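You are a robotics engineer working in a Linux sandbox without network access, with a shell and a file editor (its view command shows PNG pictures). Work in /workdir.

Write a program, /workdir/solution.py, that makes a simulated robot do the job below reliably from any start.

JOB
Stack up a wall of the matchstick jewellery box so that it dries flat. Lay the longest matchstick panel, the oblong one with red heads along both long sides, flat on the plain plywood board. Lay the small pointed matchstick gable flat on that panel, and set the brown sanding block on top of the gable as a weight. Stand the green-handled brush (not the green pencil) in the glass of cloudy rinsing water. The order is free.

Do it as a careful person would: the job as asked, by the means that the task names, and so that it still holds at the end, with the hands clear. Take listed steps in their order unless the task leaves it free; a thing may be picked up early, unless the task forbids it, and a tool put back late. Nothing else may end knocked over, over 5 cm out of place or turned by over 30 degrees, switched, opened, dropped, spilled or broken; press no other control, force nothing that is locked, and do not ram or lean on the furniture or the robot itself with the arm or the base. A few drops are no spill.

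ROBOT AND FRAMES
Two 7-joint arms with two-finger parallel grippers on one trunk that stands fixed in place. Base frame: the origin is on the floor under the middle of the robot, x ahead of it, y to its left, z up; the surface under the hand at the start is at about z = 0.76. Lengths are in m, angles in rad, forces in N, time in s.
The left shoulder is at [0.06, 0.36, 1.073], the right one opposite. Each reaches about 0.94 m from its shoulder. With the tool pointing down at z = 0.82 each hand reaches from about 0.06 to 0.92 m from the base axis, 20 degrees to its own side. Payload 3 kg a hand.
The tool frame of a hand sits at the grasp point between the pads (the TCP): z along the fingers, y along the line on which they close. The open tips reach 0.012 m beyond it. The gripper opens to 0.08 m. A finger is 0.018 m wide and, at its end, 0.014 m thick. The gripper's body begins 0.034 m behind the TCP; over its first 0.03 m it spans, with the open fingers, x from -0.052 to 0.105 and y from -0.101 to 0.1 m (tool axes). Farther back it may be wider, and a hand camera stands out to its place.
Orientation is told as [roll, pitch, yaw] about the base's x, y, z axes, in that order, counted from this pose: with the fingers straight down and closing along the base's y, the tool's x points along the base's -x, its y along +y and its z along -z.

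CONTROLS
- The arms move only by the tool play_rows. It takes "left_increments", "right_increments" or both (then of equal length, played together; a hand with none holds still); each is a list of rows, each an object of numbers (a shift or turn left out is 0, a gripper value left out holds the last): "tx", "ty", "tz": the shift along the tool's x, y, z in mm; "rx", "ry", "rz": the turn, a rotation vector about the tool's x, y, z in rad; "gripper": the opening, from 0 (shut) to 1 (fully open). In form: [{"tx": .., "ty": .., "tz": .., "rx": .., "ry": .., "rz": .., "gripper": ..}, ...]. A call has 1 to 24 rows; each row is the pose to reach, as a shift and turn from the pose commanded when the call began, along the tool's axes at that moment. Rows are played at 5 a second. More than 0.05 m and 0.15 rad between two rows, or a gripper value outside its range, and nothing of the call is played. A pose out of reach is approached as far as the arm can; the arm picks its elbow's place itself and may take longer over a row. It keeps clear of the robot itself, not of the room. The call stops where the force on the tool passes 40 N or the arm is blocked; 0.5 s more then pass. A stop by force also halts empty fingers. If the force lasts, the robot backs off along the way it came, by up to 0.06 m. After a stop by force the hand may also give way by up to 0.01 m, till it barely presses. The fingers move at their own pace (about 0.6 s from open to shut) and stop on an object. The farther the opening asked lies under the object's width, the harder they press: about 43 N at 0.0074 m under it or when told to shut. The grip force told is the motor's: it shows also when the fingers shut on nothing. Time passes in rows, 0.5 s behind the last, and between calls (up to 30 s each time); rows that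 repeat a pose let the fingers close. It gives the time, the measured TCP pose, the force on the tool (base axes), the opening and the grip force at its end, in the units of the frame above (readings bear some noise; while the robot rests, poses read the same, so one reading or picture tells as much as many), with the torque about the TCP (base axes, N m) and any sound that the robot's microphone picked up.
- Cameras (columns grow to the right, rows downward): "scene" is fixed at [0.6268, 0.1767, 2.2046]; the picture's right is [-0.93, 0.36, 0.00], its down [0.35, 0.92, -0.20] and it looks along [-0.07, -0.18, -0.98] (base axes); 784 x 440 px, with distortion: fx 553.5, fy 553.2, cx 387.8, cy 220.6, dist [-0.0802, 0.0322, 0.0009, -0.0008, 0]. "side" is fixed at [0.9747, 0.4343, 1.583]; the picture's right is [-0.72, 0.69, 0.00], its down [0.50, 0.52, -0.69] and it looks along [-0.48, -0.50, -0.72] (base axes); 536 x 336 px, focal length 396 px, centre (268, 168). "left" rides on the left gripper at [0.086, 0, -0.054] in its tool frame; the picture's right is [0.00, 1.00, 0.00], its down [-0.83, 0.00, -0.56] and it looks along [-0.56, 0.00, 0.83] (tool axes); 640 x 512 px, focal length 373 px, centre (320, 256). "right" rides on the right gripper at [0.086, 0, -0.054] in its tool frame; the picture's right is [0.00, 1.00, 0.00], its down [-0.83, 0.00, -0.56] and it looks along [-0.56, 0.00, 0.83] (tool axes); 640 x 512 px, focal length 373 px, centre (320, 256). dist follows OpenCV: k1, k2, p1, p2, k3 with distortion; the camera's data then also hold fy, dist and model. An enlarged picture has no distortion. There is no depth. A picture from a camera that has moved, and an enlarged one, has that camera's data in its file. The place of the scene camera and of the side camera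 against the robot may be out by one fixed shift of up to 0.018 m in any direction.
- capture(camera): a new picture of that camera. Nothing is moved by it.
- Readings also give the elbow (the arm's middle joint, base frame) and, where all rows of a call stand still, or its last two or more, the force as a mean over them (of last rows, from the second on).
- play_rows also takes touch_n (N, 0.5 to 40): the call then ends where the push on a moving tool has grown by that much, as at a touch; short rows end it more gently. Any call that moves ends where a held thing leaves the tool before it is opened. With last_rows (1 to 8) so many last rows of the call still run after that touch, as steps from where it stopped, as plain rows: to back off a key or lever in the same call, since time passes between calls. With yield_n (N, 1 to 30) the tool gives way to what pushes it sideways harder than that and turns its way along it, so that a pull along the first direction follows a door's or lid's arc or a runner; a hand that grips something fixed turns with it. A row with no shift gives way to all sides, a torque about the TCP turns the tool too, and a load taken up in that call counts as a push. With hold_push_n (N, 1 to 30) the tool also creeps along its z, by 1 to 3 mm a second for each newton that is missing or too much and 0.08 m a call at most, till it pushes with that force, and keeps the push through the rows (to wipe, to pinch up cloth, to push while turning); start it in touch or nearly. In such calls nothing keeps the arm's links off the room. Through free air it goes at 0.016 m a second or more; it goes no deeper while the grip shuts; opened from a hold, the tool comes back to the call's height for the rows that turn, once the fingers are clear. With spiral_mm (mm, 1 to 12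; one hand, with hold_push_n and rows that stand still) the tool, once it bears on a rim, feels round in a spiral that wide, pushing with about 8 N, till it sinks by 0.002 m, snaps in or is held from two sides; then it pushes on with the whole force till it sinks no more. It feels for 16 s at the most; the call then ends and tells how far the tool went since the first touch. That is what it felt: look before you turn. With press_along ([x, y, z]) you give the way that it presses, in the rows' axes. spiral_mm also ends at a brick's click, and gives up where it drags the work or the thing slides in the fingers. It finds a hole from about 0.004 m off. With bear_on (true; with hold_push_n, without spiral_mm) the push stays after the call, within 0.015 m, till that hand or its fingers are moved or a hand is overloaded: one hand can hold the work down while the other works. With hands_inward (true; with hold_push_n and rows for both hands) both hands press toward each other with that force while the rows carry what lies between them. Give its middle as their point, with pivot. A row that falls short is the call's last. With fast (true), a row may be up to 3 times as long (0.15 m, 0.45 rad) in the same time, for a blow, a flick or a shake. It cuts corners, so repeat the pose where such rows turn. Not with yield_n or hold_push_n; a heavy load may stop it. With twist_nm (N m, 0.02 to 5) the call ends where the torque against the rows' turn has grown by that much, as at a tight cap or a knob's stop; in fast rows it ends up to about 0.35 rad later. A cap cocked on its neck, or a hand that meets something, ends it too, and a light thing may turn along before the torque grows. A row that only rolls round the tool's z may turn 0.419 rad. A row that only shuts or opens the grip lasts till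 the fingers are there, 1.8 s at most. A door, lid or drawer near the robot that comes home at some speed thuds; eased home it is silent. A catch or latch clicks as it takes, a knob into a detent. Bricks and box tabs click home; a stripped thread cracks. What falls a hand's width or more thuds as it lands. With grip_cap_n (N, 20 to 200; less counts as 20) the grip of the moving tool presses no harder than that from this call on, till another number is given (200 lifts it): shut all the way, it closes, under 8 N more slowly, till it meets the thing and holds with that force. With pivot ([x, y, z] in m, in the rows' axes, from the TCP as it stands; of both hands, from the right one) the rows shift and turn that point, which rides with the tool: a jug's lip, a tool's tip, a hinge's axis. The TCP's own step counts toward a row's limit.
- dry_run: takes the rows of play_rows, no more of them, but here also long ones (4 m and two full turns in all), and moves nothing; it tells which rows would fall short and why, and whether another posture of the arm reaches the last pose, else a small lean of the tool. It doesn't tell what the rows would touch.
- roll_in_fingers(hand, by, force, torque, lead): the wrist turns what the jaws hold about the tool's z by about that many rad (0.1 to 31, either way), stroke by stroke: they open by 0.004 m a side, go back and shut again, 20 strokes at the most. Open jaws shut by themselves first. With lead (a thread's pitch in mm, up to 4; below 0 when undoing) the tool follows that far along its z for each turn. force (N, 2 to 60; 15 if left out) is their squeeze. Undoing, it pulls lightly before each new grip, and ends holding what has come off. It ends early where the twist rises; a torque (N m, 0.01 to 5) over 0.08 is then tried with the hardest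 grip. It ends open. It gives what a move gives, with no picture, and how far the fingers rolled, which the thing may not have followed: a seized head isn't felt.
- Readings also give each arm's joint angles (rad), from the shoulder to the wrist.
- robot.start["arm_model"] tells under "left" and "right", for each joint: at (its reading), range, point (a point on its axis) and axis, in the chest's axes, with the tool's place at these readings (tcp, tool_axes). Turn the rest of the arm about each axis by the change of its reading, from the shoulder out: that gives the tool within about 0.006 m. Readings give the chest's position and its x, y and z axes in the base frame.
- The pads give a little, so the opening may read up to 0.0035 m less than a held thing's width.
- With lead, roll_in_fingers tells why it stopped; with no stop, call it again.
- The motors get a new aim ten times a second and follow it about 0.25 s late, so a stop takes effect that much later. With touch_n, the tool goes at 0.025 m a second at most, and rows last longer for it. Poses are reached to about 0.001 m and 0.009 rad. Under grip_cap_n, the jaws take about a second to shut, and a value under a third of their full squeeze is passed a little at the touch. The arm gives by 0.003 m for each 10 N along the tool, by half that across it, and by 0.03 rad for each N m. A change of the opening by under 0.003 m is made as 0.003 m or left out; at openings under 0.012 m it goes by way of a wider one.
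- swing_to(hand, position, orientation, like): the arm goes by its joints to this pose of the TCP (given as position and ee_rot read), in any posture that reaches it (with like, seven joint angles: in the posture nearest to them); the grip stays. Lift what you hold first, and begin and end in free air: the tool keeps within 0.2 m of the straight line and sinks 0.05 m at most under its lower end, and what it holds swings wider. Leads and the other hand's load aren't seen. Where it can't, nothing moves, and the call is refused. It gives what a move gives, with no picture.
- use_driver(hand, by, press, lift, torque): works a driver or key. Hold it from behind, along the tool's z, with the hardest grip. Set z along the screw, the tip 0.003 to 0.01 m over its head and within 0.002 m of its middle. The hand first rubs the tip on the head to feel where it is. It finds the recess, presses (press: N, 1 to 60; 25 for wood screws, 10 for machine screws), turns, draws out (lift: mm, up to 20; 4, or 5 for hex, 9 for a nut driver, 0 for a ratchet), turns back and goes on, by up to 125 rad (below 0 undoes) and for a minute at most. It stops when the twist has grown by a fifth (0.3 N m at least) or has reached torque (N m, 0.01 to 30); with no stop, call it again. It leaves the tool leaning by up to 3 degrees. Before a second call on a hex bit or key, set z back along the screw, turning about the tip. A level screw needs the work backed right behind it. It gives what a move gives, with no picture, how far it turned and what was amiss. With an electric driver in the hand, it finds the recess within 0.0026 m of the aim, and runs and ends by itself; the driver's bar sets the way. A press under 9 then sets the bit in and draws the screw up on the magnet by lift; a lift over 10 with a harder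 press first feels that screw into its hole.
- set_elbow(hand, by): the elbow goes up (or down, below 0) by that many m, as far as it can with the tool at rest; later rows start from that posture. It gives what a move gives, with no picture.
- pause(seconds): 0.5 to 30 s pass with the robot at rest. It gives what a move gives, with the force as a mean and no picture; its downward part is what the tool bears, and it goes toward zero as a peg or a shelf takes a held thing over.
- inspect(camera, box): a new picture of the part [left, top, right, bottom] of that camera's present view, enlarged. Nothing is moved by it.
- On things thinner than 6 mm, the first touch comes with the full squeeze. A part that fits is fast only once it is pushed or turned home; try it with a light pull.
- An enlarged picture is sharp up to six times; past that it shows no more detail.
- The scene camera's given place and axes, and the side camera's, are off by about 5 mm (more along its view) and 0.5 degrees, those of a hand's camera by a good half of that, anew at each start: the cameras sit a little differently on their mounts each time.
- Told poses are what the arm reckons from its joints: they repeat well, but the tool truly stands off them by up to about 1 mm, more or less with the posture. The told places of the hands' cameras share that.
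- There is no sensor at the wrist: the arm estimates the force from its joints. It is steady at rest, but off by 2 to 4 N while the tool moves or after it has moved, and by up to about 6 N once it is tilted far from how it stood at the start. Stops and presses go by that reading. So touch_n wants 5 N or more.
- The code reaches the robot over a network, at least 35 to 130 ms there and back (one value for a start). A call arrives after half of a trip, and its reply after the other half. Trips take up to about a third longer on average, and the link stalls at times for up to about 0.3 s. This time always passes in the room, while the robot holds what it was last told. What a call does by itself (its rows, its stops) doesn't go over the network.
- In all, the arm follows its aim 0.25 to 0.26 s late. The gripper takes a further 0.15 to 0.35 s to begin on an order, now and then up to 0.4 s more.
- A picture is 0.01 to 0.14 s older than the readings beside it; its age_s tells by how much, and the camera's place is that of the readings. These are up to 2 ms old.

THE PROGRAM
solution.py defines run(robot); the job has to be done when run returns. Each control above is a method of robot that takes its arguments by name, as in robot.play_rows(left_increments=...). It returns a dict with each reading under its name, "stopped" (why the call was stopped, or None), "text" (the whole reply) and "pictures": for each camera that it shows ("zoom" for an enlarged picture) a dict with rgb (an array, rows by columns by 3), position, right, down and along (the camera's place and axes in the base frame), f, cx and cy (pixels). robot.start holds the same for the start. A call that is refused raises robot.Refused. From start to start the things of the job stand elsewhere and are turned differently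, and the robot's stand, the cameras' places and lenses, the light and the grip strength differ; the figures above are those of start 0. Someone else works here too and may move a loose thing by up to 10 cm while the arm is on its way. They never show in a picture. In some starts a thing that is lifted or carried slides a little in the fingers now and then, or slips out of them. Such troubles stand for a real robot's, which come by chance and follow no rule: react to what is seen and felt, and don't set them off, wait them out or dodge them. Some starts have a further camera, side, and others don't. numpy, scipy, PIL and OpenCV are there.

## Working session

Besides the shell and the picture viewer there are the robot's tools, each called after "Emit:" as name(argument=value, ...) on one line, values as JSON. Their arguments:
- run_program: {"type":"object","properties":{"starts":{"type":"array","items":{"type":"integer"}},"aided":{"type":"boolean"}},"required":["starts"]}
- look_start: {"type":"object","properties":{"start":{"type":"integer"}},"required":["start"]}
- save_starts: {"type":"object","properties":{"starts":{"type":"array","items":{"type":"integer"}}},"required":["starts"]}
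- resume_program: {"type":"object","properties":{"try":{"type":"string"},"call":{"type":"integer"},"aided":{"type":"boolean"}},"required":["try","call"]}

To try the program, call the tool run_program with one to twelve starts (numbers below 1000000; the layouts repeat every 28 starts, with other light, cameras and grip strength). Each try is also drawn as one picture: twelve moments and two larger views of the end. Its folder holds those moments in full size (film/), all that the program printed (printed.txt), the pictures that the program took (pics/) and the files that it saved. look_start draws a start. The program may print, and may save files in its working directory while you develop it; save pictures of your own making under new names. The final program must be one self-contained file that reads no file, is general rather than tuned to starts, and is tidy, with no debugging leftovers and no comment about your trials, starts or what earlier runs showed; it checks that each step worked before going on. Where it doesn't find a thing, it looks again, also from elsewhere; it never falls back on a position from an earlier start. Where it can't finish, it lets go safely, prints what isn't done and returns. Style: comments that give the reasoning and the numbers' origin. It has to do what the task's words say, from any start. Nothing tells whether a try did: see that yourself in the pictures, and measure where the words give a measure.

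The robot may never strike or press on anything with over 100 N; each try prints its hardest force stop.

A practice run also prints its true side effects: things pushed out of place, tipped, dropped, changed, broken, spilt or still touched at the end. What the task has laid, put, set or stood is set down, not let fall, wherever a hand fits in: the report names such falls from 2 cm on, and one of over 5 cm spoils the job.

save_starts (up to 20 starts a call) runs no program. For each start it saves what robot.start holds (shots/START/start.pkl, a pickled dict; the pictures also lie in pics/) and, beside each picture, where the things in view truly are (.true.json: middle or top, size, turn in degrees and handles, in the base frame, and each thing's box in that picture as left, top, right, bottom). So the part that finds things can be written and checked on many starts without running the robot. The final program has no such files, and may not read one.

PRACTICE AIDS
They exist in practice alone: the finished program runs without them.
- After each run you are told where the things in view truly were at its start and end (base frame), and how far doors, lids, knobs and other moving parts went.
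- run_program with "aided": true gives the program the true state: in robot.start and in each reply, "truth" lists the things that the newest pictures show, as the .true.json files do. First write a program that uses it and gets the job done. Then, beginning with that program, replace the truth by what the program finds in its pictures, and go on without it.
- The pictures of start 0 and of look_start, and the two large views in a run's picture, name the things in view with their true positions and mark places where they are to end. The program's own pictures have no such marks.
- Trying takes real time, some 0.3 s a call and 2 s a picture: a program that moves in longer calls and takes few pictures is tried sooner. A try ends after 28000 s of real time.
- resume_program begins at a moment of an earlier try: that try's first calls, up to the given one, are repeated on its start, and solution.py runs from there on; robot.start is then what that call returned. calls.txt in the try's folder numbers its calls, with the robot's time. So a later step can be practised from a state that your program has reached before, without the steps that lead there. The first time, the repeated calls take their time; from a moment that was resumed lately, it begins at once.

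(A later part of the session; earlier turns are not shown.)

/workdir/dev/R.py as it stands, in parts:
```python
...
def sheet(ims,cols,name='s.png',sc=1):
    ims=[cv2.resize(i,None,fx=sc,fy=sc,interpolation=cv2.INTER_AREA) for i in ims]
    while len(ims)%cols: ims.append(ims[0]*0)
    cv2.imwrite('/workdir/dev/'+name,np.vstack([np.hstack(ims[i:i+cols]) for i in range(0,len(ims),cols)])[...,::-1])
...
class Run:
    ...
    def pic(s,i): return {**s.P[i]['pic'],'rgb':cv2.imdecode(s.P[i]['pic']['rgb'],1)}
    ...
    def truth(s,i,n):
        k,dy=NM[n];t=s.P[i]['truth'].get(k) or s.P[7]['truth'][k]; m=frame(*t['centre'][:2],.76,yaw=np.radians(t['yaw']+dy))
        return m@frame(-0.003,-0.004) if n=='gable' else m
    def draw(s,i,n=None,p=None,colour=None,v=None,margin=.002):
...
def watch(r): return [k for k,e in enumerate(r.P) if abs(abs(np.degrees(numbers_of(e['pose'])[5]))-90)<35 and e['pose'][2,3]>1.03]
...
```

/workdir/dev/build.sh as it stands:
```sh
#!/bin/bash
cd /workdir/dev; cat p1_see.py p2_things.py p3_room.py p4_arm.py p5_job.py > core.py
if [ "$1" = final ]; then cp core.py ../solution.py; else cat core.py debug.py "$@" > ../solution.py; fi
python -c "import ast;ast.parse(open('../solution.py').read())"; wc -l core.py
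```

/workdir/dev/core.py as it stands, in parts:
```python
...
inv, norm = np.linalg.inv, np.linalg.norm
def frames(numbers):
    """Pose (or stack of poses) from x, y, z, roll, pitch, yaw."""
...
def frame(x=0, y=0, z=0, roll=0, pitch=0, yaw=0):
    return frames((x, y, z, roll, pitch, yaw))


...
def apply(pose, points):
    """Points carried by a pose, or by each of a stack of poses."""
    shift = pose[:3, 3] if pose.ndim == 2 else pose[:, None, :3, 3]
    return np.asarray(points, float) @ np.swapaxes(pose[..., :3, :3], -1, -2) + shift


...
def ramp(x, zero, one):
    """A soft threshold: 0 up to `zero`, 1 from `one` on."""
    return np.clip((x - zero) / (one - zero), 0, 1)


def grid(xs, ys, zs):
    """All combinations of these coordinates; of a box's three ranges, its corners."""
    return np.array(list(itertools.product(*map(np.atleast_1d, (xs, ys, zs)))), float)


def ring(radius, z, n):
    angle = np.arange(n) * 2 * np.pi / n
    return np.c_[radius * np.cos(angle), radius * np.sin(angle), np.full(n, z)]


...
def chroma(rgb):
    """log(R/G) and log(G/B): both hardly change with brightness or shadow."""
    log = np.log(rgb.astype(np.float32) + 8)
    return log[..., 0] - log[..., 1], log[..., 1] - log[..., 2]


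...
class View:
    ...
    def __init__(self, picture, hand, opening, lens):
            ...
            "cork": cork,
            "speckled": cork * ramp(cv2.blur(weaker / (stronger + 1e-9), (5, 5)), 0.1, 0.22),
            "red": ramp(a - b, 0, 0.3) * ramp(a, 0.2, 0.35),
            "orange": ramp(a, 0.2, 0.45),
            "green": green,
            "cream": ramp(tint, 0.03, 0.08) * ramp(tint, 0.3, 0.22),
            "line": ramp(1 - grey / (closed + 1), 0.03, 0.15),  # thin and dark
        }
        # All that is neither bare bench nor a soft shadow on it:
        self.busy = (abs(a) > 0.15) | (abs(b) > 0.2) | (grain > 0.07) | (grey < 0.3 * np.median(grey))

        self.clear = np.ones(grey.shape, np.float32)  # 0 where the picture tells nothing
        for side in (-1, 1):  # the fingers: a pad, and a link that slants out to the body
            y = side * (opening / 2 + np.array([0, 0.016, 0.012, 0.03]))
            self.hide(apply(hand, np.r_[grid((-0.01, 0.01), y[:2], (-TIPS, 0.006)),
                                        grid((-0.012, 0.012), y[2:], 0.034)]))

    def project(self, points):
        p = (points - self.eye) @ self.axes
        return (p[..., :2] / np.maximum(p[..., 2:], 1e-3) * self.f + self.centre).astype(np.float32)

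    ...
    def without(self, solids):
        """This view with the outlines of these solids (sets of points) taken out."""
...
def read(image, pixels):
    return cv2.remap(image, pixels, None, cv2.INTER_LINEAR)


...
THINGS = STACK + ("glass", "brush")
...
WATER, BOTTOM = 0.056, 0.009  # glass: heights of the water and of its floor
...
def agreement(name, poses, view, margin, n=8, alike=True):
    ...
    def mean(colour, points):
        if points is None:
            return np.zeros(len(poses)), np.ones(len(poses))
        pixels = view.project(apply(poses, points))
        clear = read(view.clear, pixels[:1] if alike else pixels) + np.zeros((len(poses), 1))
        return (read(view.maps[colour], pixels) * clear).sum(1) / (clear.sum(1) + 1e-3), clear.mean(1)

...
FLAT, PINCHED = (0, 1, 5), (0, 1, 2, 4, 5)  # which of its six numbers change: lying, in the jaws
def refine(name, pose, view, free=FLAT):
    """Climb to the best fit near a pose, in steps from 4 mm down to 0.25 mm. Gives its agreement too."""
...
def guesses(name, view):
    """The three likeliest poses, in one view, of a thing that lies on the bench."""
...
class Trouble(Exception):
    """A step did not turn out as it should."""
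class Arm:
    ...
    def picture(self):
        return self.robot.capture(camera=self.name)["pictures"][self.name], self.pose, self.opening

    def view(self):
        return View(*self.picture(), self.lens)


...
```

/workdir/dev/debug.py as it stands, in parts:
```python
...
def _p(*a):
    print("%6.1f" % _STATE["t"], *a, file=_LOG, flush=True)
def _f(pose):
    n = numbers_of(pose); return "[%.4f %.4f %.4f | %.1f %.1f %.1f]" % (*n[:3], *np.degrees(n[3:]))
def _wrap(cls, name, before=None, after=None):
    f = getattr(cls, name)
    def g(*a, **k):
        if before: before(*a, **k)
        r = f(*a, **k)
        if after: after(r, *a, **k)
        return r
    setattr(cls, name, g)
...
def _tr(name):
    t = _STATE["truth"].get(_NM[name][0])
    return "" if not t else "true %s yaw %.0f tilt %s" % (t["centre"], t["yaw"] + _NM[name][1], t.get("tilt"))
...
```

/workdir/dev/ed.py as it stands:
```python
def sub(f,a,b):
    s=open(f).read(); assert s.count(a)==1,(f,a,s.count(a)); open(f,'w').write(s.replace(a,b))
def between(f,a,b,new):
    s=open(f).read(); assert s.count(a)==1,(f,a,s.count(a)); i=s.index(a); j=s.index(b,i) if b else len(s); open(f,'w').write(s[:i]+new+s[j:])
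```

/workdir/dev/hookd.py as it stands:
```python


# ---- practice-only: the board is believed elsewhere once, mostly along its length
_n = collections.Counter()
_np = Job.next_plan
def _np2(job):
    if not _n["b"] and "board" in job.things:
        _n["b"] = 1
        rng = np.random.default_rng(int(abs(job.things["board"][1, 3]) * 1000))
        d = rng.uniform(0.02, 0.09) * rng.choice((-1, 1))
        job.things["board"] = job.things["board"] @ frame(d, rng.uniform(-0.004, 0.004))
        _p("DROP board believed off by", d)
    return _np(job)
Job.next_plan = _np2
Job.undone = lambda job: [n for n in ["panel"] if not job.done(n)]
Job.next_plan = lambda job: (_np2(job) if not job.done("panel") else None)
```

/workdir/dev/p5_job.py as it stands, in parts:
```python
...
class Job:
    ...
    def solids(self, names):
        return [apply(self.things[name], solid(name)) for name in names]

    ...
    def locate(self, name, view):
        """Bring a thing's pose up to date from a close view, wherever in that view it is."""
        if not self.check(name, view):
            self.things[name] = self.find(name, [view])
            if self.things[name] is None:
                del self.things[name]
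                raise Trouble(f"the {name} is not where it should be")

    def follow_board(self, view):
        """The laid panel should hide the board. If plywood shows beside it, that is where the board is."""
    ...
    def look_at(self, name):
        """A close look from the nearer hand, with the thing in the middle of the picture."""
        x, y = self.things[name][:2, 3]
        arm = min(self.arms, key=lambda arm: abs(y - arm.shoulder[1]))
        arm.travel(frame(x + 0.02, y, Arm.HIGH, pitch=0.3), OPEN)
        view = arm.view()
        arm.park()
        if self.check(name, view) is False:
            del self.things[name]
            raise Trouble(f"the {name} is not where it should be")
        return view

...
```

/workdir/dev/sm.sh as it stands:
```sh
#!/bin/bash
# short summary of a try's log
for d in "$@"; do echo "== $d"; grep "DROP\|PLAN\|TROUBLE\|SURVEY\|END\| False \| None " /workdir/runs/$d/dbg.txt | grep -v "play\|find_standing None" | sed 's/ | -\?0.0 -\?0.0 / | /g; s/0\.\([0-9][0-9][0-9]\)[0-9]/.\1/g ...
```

```bash
cd /workdir/dev && python - <<'EOF'
from ed import sub
sub('p5_job.py','''            del self.things[name]
            raise Trouble(f"the {name} is not where it should be")
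        return view
''','''            del self.things[name]
        return view
''')
sub('p5_job.py','''"""A close look from the nearer hand, with the thing in the middle of the picture."""''',
 '''"""Check a thing in a close view from the nearer hand, with the thing in its middle. Gives that view."""''')
EOF
cat >> debug.py <<'EOF'
def _fb(job, view):
    v = view.without(job.solids(set(job.things) - {"board"}))
    sh, tu = np.arange(-20, 21) * 0.005, np.arange(-5, 6) * 0.1
    poses = job.things["board"] @ frames([(x, y, 0, 0, 0, w) for x, y, w in grid(sh, sh, tu)])
    px = v.project(apply(poses, grid(np.linspace(-0.072, 0.072, 19), np.linspace(-0.036, 0.036, 10), 0.004)))
    s = ((2 * read(v.maps["plain"], px) - 1) * read(v.clear, px)).sum(1)
    _p("DROP? plywood shows %.1f %.1f" % (s.max(), s[len(s) // 2]))
_wrap(Job, "follow_board", before=_fb, after=lambda r, job, view: _p("  board now", _f(job.things["board"]), _tr("board")))
EOF
sed -i 's/^Job.next_plan = lambda job: .*/Job.next_plan = lambda job: (_np2(job) if not job.done("panel") else None)/' hookd.py && ./build.sh hookd.py
```

```text
1337 core.py
```

Emit:
run_program(starts=[42,46], aided=true)

```text
start 42: the program ran to its end; ended at 209 s after 113 calls; force stops 0; side effects: none; picture: runs/028_start42/film.png
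truly, at the start (base frame, m): long matchstick panel middle [0.665, 0.096, 0.763], turned 101.0 degrees; plywood base middle [0.44, 0.107, 0.762], turned -116.0 degrees; matchstick gable middle [0.603, -0.089, 0.762], turned -148.0 degrees; sanding block middle [0.455, 0.372, 0.775], turned -43.0 degrees; glue brush middle [0.58, -0.172, 0.764], turned 9.0 degrees; water glass top [0.409, -0.35, 0.769], turned -54.0 degrees; spray bottle trigger middle [0.726, -0.607, 0.985], turned to -0.0 degrees (shut 0.0, open 20.0); paint brush middle [0.646, -0.343, 0.765], turned 7.0 degrees; varnish brush middle [0.652, -0.294, 0.766], turned -4.0 degrees; varnish jar lid middle [0.775, -0.435, 0.807], turned -110.0 degrees; rinsing glass middle [0.409, -0.35, 0.803], turned -54.0 degrees; varnish jar middle [0.775, -0.435, 0.785], turned -110.0 degrees; red paint jar lid middle [0.765, -0.515, 0.803], turned -115.0 degrees; match middle [0.606, 0.324, 0.761], turned -43.0 degrees; tweezers middle [0.682, 0.313, 0.764], turned 93.0 degrees; match middle [0.58, 0.34, 0.761], turned -71.0 degrees
truly, at the end (base frame, m): long matchstick panel middle [0.443, 0.107, 0.767], turned 55.0 degrees; plywood base middle [0.44, 0.107, 0.762], turned -116.0 degrees; matchstick gable middle [0.603, -0.089, 0.762], turned -148.0 degrees; sanding block middle [0.455, 0.372, 0.775], turned -43.0 degrees; glue brush middle [0.58, -0.172, 0.764], turned 9.0 degrees; water glass top [0.409, -0.35, 0.769], turned -54.0 degrees; spray bottle trigger middle [0.726, -0.607, 0.985], turned to -0.0 degrees (shut 0.0, open 20.0); matchbox middle [0.585, 0.58, 0.767], turned -96.0 degrees; green matchbox tray middle [0.585, 0.58, 0.764], slid to 0.0 (shut 0.0, open 0.04); sponge middle [0.615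, -0.625, 0.776]; matchbox middle [0.595, 0.495, 0.767], turned 8.0 degrees; blue matchbox tray middle [0.595, 0.495, 0.764], slid to 0.0 (shut 0.0, open 0.04); rinsing glass middle [0.409, -0.35, 0.803], turned -54.0 degrees; matchbox middle [0.59, 0.665, 0.767], turned -87.0 degrees; purple matchbox tray middle [0.59, 0.665, 0.764], slid to 0.0 (shut 0.0, open 0.04); match middle [0.566, 0.426, 0.761], turned -88.0 degrees
truly, parts that move: spray bottle trigger turns from 0 (shut) to 20 (open) degrees: -0 at the start, -0 to -0 on the way, -0 at the end; tweezer leg turns from 0 (shut) to 4 (open) degrees: -0 at the start, -0 to -0 on the way, -0 at the end; purple matchbox tray slides from 0 (shut) to 40 (open) mm: 0 at the start, 0 to 0 on the way, 0 at the end; desk fan vanes turns from 0 (shut) to 180 (open) degrees: 0 at the start, 0 to 0 on the way, 0 at the end; blue matchbox tray slides from 0 (shut) to 40 (open) mm: 0 at the start, 0 to 0 on the way, 0 at the end; press wheel turns from 0 (shut) to 1440 (open) degrees: 0 at the start, 0 to 0 on the way, 0 at the end; green matchbox tray slides from 0 (shut) to 40 (open) mm: 0 at the start, 0 to 0 on the way, 0 at the end
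All done.

start 46: the program ran to its end; ended at 288 s after 144 calls; force stops 0; side effects: none; picture: runs/028_start46/film.png
truly, at the start (base frame, m): long matchstick panel middle [0.667, 0.014, 0.763], turned -46.0 degrees; plywood base middle [0.575, -0.152, 0.762], turned -171.0 degrees; matchstick gable middle [0.792, -0.165, 0.762], turned 146.0 degrees; sanding block middle [0.462, 0.018, 0.775], turned 140.0 degrees; glue brush middle [0.695, -0.319, 0.764], turned 3.0 degrees; water glass top [0.395, -0.243, 0.769], turned -147.0 degrees; rinsing glass middle [0.395, -0.243, 0.803], turned -147.0 degrees; match middle [0.656, 0.224, 0.761], turned -43.0 degrees; tweezers middle [0.732, 0.213, 0.764], turned 93.0 degrees; match middle [0.687, 0.224, 0.761], turned -114.0 degrees; match middle [0.63, 0.24, 0.761], turned -71.0 degrees; tweezer leg middle [0.736, 0.201, 0.763], turned to -0.0 degrees (shut 0.0, open 4.0); match middle [0.674, 0.24, 0.761], turned 106.0 degrees; match middle [0.678, 0.247, 0.764], turned 84.0 degrees; match middle [0.626, 0.256, 0.764], turned 33.0 degrees; match middle [0.616, 0.251, 0.761], turned -66.0 degrees
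truly, at the end (base frame, m): long matchstick panel middle [0.577, -0.152, 0.767], turned -176.0 degrees; plywood base middle [0.575, -0.152, 0.762], turned -171.0 degrees; matchstick gable middle [0.792, -0.165, 0.762], turned 146.0 degrees; sanding block middle [0.462, 0.018, 0.775], turned 140.0 degrees; glue brush middle [0.695, -0.319, 0.764], turned 3.0 degrees; water glass top [0.395, -0.243, 0.769], turned -147.0 degrees; spray bottle trigger middle [0.776, -0.707, 0.985], turned to -0.0 degrees (shut 0.0, open 20.0); matchbox middle [0.64, 0.565, 0.767], turned -87.0 degrees; purple matchbox tray middle [0.64, 0.565, 0.764], slid to 0.0 (shut 0.0, open 0.04); matchbox middle [0.635, 0.48, 0.767], turned -96.0 degrees; green matchbox tray middle [0.635, 0.48, 0.764], slid to 0.0 (shut 0.0, open 0.04)
truly, parts that move: tweezer leg turns from 0 (shut) to 4 (open) degrees: -0 at the start, -0 to -0 on the way, -0 at the end; spray bottle trigger turns from 0 (shut) to 20 (open) degrees: -0 at the start, -0 to -0 on the way, -0 at the end; purple matchbox tray slides from 0 (shut) to 40 (open) mm: 0 at the start, 0 to 0 on the way, 0 at the end; press wheel turns from 0 (shut) to 1440 (open) degrees: 0 at the start, 0 to 0 on the way, 0 at the end; blue matchbox tray slides from 0 (shut) to 40 (open) mm: 0 at the start, 0 to 0 on the way, 0 at the end; green matchbox tray slides from 0 (shut) to 40 (open) mm: 0 at the start, 0 to 0 on the way, 0 at the end
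Trying again: the board is no longer where it was.
All done.
```

```bash
cd /workdir/dev && ./sm.sh $(cd ../runs; ls -d 028_*); grep -h "board now" ../runs/028_*/dbg.txt; ./build.sh drop2.py
```

```text
== 028_start42
   0.0 SURVEY
  59.6 DROP board believed off by .0659751435801804
  59.6 PLAN panel carry 0.16 right grip [-.020 .000 .012 | 0.0] goal [.468 .165 .764 | 63.7]
 115.6 DROP? plywood shows 54.8 0.0
 115.6 PLAN panel carry 0.17 right grip [-.020 .000 .012 | 0.0] goal [.444 .115 .764 | 63.9]
 168.8 DROP? plywood shows 0.0 0.0
 168.8 SURVEY
 208.6 END cpu 11
== 028_start46
   0.0 SURVEY
  62.3 DROP board believed off by .0856251423630224
  62.3 PLAN panel carry 0.31 right grip [-.020 .000 .012 | 0.0] goal [.660 -.143 .764 | 8.7]
  97.5   check board False [.661 -.143 .760 | 4.8] d [ 0.7 -0.   0.   0.   0.  -3.8] [1. 0. 1.] [0.19 0.5  0.25] true [0.575, -0.152, 0.762] yaw -171 
  97.5 TROUBLE the board is no longer where it was []
 131.3 SURVEY
 183.1   check glass False [.396 -.244 .760 | 0.0] d [ 0.  -0.3  0.   0.   0.   0. ] [0.45 0.2  0.87] [1. 1. 1.] true [0.395, -0.243, 0.803] yaw -147 
 183.1 PLAN panel carry 0.34 left grip [.020 .000 .012 | 180.0] goal [.576 -.153 .764 | 8.9]
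 245.7 DROP? plywood shows 0.0 0.0
 245.7 SURVEY
 287.5   check glass False [.396 -.244 .760 | 0.0] d [1.5 2.3 0.  0.  0.  0. ] [0.57 0.36 0.88] [1. 1. 1.] true [0.395, -0.243, 0.803] yaw -147 tilt 0
 287.5 END cpu 22
 115.6   board now [0.4440 0.1154 0.7600 | 0.0 0.0 63.9] true [0.44, 0.107, 0.762] yaw -116 tilt 0
 168.8   board now [0.4419 0.1072 0.7600 | 0.0 0.0 61.2] true [0.44, 0.107, 0.762] yaw -116 tilt 0
 245.7   board now [0.5760 -0.1530 0.7600 | 0.0 0.0 8.9] true [0.575, -0.152, 0.762] yaw -171 tilt 0
1337 core.py
```

```bash
cd /workdir/dev && grep -B1 "glass" ../runs/028_start46/dbg.txt | cut -c1-190; echo; grep -h "check glass" ../runs/0{2,1}*/dbg.txt | grep "\[1. 1. 1.\] true" | sed 's/.*check glass \([A-Za-z]*\).*d \[[^]]*\] \(\[[^]]*\]\).*/\1 \2/' | tr -d '[]' | awk '{print $3, $2, $4, $1}' | sort -n | head -14
cat > t33.py <<'EOF'
exec(open('R.py').read())
import re
r=Run('028_start46')
L=open('/workdir/runs/028_start46/dbg.txt').read().split('\n')
ks=[int(L[i-1].split()[2]) for i,l in enumerate(L) if 'check glass' in l and 'picture' in L[i-1]]
print(ks, r.lens['right'].cast, r.lens['left'].cast)
k=[i for i,e in enumerate(r.P) if abs(e['pose'][2,3]-.98)<.005 and abs(e['pose'][1,3]+.243)<.02]
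print(k)
p=frame(.396,-.244,.76)
sheet([r.draw(k[0],'glass',p),r.draw(k[1],'glass',p),r.draw(k[0],colour='cream'),r.draw(k[1],colour='cream')],2,sc=.8)
for i in k:
    v=r.view(i); rgb=cv2.GaussianBlur(r.pic(i)['rgb'].astype(np.float32),(0,0),.7); a,b=chroma(rgb); t=cv2.blur(a+b-sum(r.lens['right'].cast),(5,5))
    print(i,[np.median(read(t,v.project(apply(p,ring(rad,WATER,32))[None]))).round(3) for rad in (.005,.015,.025,.06,.08)], np.median(read(rgb,v.project(apply(p,ring(.015,WATER,32))[None]))[0],0), np.median(read(rgb,v.project(apply(p,ring(.07,WATER,32))[None]))[0],0))
EOF
python t33.py
```

```text
  34.1   picture 7 left [0.4798 0.1396 1.1495 | 0.0 25.7 0.0] J [ 0.5 -0.  -0.1  1.8  0.2  1.7  0.4]
  38.9   find glass 0 [0.3945 -0.2470 0.7600 | 0.0 0.0 0.0] true [0.395, -0.243, 0.803] yaw -147 tilt 0
--
  57.9   picture 9 right [0.4154 -0.2463 0.9801 | 0.0 17.0 -0.1] J [-0.4 -0.3  0.6  2.5  0.3  1.2  0.1]
  62.3   check glass True [0.3960 -0.2442 0.7600 | 0.0 0.0 0.0] d [1.5 2.8 0.  0.  0.  0. ] [0.59 0.44 0.88] [1. 1. 1.] true [0.395, -0.243, 0.803] yaw -147 tilt 0
--
 155.7   picture 23 left [0.4795 0.1411 1.1493 | -0.3 25.2 -0.4] J [ 0.6 -0.  -0.2  1.8  0.2  1.7  0.4]
 161.0   check glass True [0.3948 -0.2467 0.7600 | 0.0 0.0 0.0] d [-1.3 -2.5  0.   0.   0.   0. ] [0.91 1.   0.91] [0.91 1.   0.61] true [0.395, -0.243, 0.803] yaw -147 tilt 0
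--
 178.7   picture 25 right [0.4155 -0.2450 0.9785 | -0.3 17.4 -0.2] J [-0.4 -0.3  0.6  2.5  0.3  1.2  0.1]
 183.1   check glass False [0.3960 -0.2445 0.7600 | 0.0 0.0 0.0] d [ 0.  -0.3  0.   0.   0.   0. ] [0.45 0.2  0.87] [1. 1. 1.] true [0.395, -0.243, 0.803] yaw -147 tilt 0
--
 270.8   picture 39 left [0.4797 0.1407 1.1488 | 0.0 25.4 0.0] J [ 0.5 -0.  -0.1  1.8  0.2  1.7  0.4]
 275.6   find glass 0 [0.3945 -0.2467 0.7600 | 0.0 0.0 0.0] true [0.395, -0.243, 0.803] yaw -147 tilt 0
--
 283.1   picture 40 right [0.4146 -0.2460 0.9810 | 0.4 16.9 0.0] J [-0.4 -0.3  0.6  2.5  0.3  1.2  0.1]
 287.5   check glass False [0.3960 -0.2445 0.7600 | 0.0 0.0 0.0] d [1.5 2.3 0.  0.  0.  0. ] [0.57 0.36 0.88] [1. 1. 1.] true [0.395, -0.243, 0.803] yaw -147 tilt 0

0.2 0.45 0.87 False
0.36 0.57 0.88 False
0.44 0.59 0.88 True
0.65 0.76 0.95 True
0.86 0.7 0.82 True
0.87 0.52 0.81 True
0.87 0.55 0.93 True
0.87 0.56 0.81 True
0.87 0.58 0.89 True
0.87 0.6 0.8 True
0.87 0.6 0.81 True
0.87 0.6 0.89 True
0.87 0.61 0.78 True
0.87 0.61 0.79 True
[9, 23, 25, 40] (-0.013304234, -0.008264542) (0.0, -0.010810852)
[9, 25, 40]
9 [0.022, 0.044, 0.104, -0.001, -0.003] [254.54  254.544 248.656] [222.901 226.305 229.452]
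25 [0.022, 0.022, 0.07, -0.002, 0.0] [254.757 254.758 254.569] [231.331 234.991 237.886]
40 [0.021, 0.036, 0.09, -0.002, -0.002] [254.714 254.648 251.317] [224.965 228.562 231.39 ]
```

View /workdir/dev/s.png

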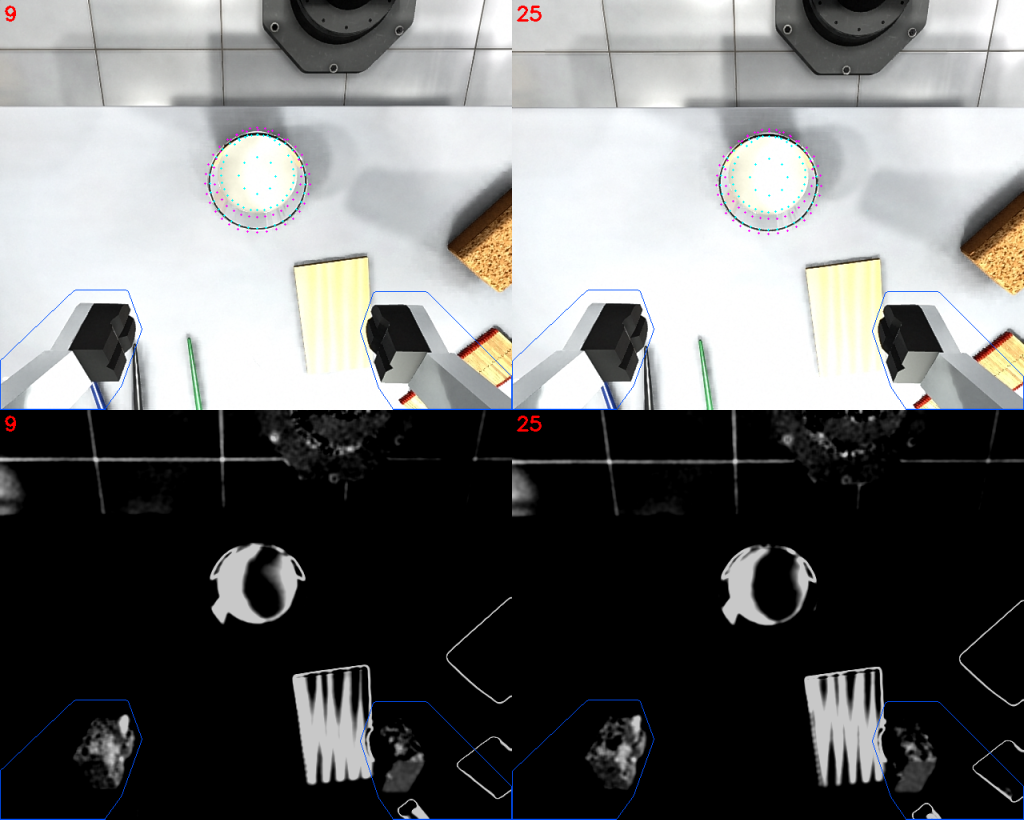

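```bash
cd /workdir/dev && cat > e16.py <<'EOF'
from ed import sub, between
sub('p1_see.py','''        # All that is neither bare bench nor a soft shadow on it:
''','''        self.unclipped = ramp(rgb[..., 0], 253, 248)  # where red is at its limit, the water's faint tint is lost
        # All that is neither bare bench nor a soft shadow on it:
''')
sub('p2_things.py','''        clear = read(view.clear, pixels[:1] if alike else pixels) + np.zeros((len(poses), 1))
''','''        first = pixels[:1] if alike else pixels
        clear = read(view.clear, first) * np.ones((len(poses), 1))
        if colour == "cream":
            clear *= read(view.unclipped, first)
''')
EOF
cp core.py core_prev.py; python e16.py; ./build.sh drop2.py; cat t15.py; cat > t34.py <<'EOF'
exec(open('R.py').read())
import core_prev as O
rows=[]
for d in sorted(glob.glob('/workdir/runs/*/log.pkl')):
    d=d.split('/')[-2]
    if int(d[:3])<14: continue
    try: r=Run(d)
    except Exception as e: continue
    for i,e in enumerate(r.P):
        g=e['things'].get('glass'); 
        if g is None or 'rinsing glass' not in e['truth']: continue
        t=frame(*e['truth']['rinsing glass']['centre'][:2],.76)
        if abs(e['pose'][2,3]-.98)<.005 and norm(e['pose'][:2,3]-(.02,0)-g[:2,3])<.006:
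            v=r.view(i); p,f,s=refine('glass',g,v,(0,1)); q,f0,s0=O.refine('glass',g,v,(0,1))
            rows.append(('top',d,i,f,s,f0,norm((p-t)[:2,3])*1000,norm((q-t)[:2,3])*1000))
        elif i in watch(r) and i-1 not in watch(r) and norm(g-t)<.01:
            v=r.view(i); p,f,s=refine('glass',g,v,(0,2)); q,f0,s0=O.refine('glass',g,v,(0,2))
            rows.append(('side',d,i,f,s,f0,norm((p-g)[:3,3])*1000,norm((q-g)[:3,3])*1000))
for k in('top','side'):
    R=[x for x in rows if x[0]==k]; print(k,len(R),'err new/old mean',np.mean([x[6] for x in R]).round(2),np.mean([x[7] for x in R]).round(2),'max',max(x[6] for x in R).round(1),max(x[7] for x in R).round(1))
    for x in sorted(R,key=lambda x:min(x[3][0],x[5][0],x[4][0]))[:7]: print(*x[1:3],x[3].round(2),x[4].round(2),x[5].round(2),'%.1f %.1f'%x[6:])
EOF
python t34.py
```

```text
1341 core.py
from R import *
name=sys.argv[1]
def go(tag,V,tm):
    T=[];F=[]
    for i,v in enumerate(V):
        for c in guesses(name,v):
            p,fit,seen=refine(name,c,v,(0,1) if name=='glass' else FLAT); q=np.maximum(fit,0).prod()*seen.mean()**2; e=(p-tm)[:2,3]*1e3
            (T if norm(e)<12 else F).append((round(q,2),i,fit.round(2),(e if norm(e)<12 else p[:2,3]).round(2)))
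    T.sort(key=lambda f:-f[0])
    print(tag,[t[0] for t in T[:3]],T[0][2:] if T else '','F',*sorted(F,key=lambda f:-f[0])[:1])
for s in [f'010_start{s}' for s in (7,8,9,10,12,19,20,22)]+[f'023_start{s}' for s in range(28,35)]+[f'024_start{s}' for s in range(35,40)]:
    r=Run(s); go(s,[r.view(i) for i in range(8)],r.truth(7,name))
top 78 err new/old mean 0.72 0.72 max 2.1 2.1
028_start46 25 [0.82 0.   0.88] [0.19 0.   1.  ] [0.45 0.2  0.87] 1.6 1.8
028_start46 40 [0.82 0.   0.88] [0.32 0.   1.  ] [0.57 0.36 0.88] 1.8 1.8
028_start46 9 [0.81 0.   0.88] [0.4  0.01 1.  ] [0.59 0.44 0.88] 1.4 1.6
025_start41 39 [0.92 1.   0.95] [0.54 0.12 1.  ] [0.76 0.65 0.95] 0.6 0.6
025_start41 51 [0.91 1.   0.89] [0.7  0.29 1.  ] [0.89 0.98 0.89] 0.4 0.4
025_start41 9 [0.93 1.   0.9 ] [0.8  0.59 1.  ] [0.93 1.   0.9 ] 0.0 0.0
018_start18 19 [0.87 1.   0.81] [1. 1. 1.] [0.87 1.   0.81] 0.5 0.5
side 28 err new/old mean 1.76 1.76 max 4.3 4.3
023_start34 13 [0.8  0.74 0.62] [1. 1. 1.] [0.8  0.74 0.62] 1.3 1.3
023_start29 30 [0.81 0.85 0.53] [1. 1. 1.] [0.81 0.85 0.53] 3.2 3.2
023_start30 28 [0.82 0.93 0.24] [1. 1. 1.] [0.82 0.93 0.24] 0.8 0.8
024_start35 42 [0.85 0.95 0.39] [1. 1. 1.] [0.85 0.95 0.39] 1.1 1.1
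024_start37 42 [0.85 0.79 0.66] [1. 1. 1.] [0.85 0.79 0.66] 2.1 2.1
026_start40 12 [0.86 0.83 0.65] [0.96 0.52 1.  ] [0.85 0.78 0.65] 0.5 0.5
025_start40 56 [0.86 0.81 0.67] [1. 1. 1.] [0.86 0.81 0.67] 1.1 1.1
```

```bash
cd /workdir/dev && cat > t35.py <<'EOF'
from R import *
import multiprocessing as mp
def go(s):
    r=Run(s); V=[r.view(i) for i in range(8)]; out=s
    for name in THINGS:
        tm=r.truth(7,name); T=[0];F=[0]
        for i,v in enumerate(V):
            for c in guesses(name,v):
                p,fit,seen=refine(name,c,v,(0,1) if name=='glass' else FLAT); q=np.maximum(fit,0).prod()*seen.mean()**2; e=(p-tm)[:2,3]*1e3
                (T if norm(e)<14 else F).append(q)
        T.sort(reverse=True)
        out+=' | %s %.2f %.2f F%.2f'%(name[:3],T[0],T[min(1,len(T)-1)],max(F))
    return out
with mp.Pool(2) as p:
    for o in p.imap(go,sys.argv[1:]): print(o,flush=True)
EOF
timeout 560 python t35.py 025_start40 025_start41 025_start42 027_start43 027_start44 027_start45 028_start46 023_start34 023_start30
```

```text
025_start40 | boa 1.00 1.00 F0.08 | pan 1.00 1.00 F0.01 | gab 0.87 0.81 F0.01 | blo 0.99 0.99 F0.24 | gla 0.58 0.31 F0.00 | bru 1.00 1.00 F0.23
025_start41 | boa 1.00 1.00 F0.24 | pan 0.99 0.99 F0.01 | gab 0.72 0.72 F0.01 | blo 1.00 1.00 F0.26 | gla 0.76 0.53 F0.00 | bru 1.00 0.90 F0.23
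025_start42 | boa 1.00 1.00 F0.04 | pan 1.00 1.00 F0.15 | gab 0.87 0.84 F0.01 | blo 1.00 0.86 F0.20 | gla 0.65 0.61 F0.00 | bru 1.00 1.00 F0.07
027_start43 | boa 1.00 1.00 F0.05 | pan 1.00 1.00 F0.03 | gab 0.76 0.72 F0.01 | blo 1.00 1.00 F0.33 | gla 0.61 0.44 F0.00 | bru 1.00 0.97 F0.19
027_start44 | boa 1.00 1.00 F0.17 | pan 1.00 1.00 F0.19 | gab 0.66 0.46 F0.02 | blo 0.99 0.92 F0.31 | gla 0.61 0.39 F0.00 | bru 1.00 1.00 F0.14
027_start45 | boa 1.00 1.00 F0.21 | pan 0.99 0.98 F0.17 | gab 0.73 0.72 F0.02 | blo 0.99 0.93 F0.33 | gla 0.50 0.41 F0.00 | bru 1.00 1.00 F0.21
028_start46 | boa 1.00 1.00 F0.18 | pan 1.00 1.00 F0.01 | gab 0.74 0.53 F0.01 | blo 1.00 0.87 F0.15 | gla 0.44 0.00 F0.00 | bru 0.94 0.74 F0.23
023_start34 | boa 1.00 1.00 F0.19 | pan 1.00 1.00 F0.04 | gab 0.80 0.78 F0.01 | blo 0.99 0.99 F0.20 | gla 0.70 0.59 F0.00 | bru 1.00 0.98 F0.19
023_start30 | boa 1.00 1.00 F0.07 | pan 1.00 1.00 F0.11 | gab 0.82 0.81 F0.01 | blo 1.00 1.00 F0.10 | gla 0.62 0.56 F0.00 | bru 1.00 1.00 F0.23
```

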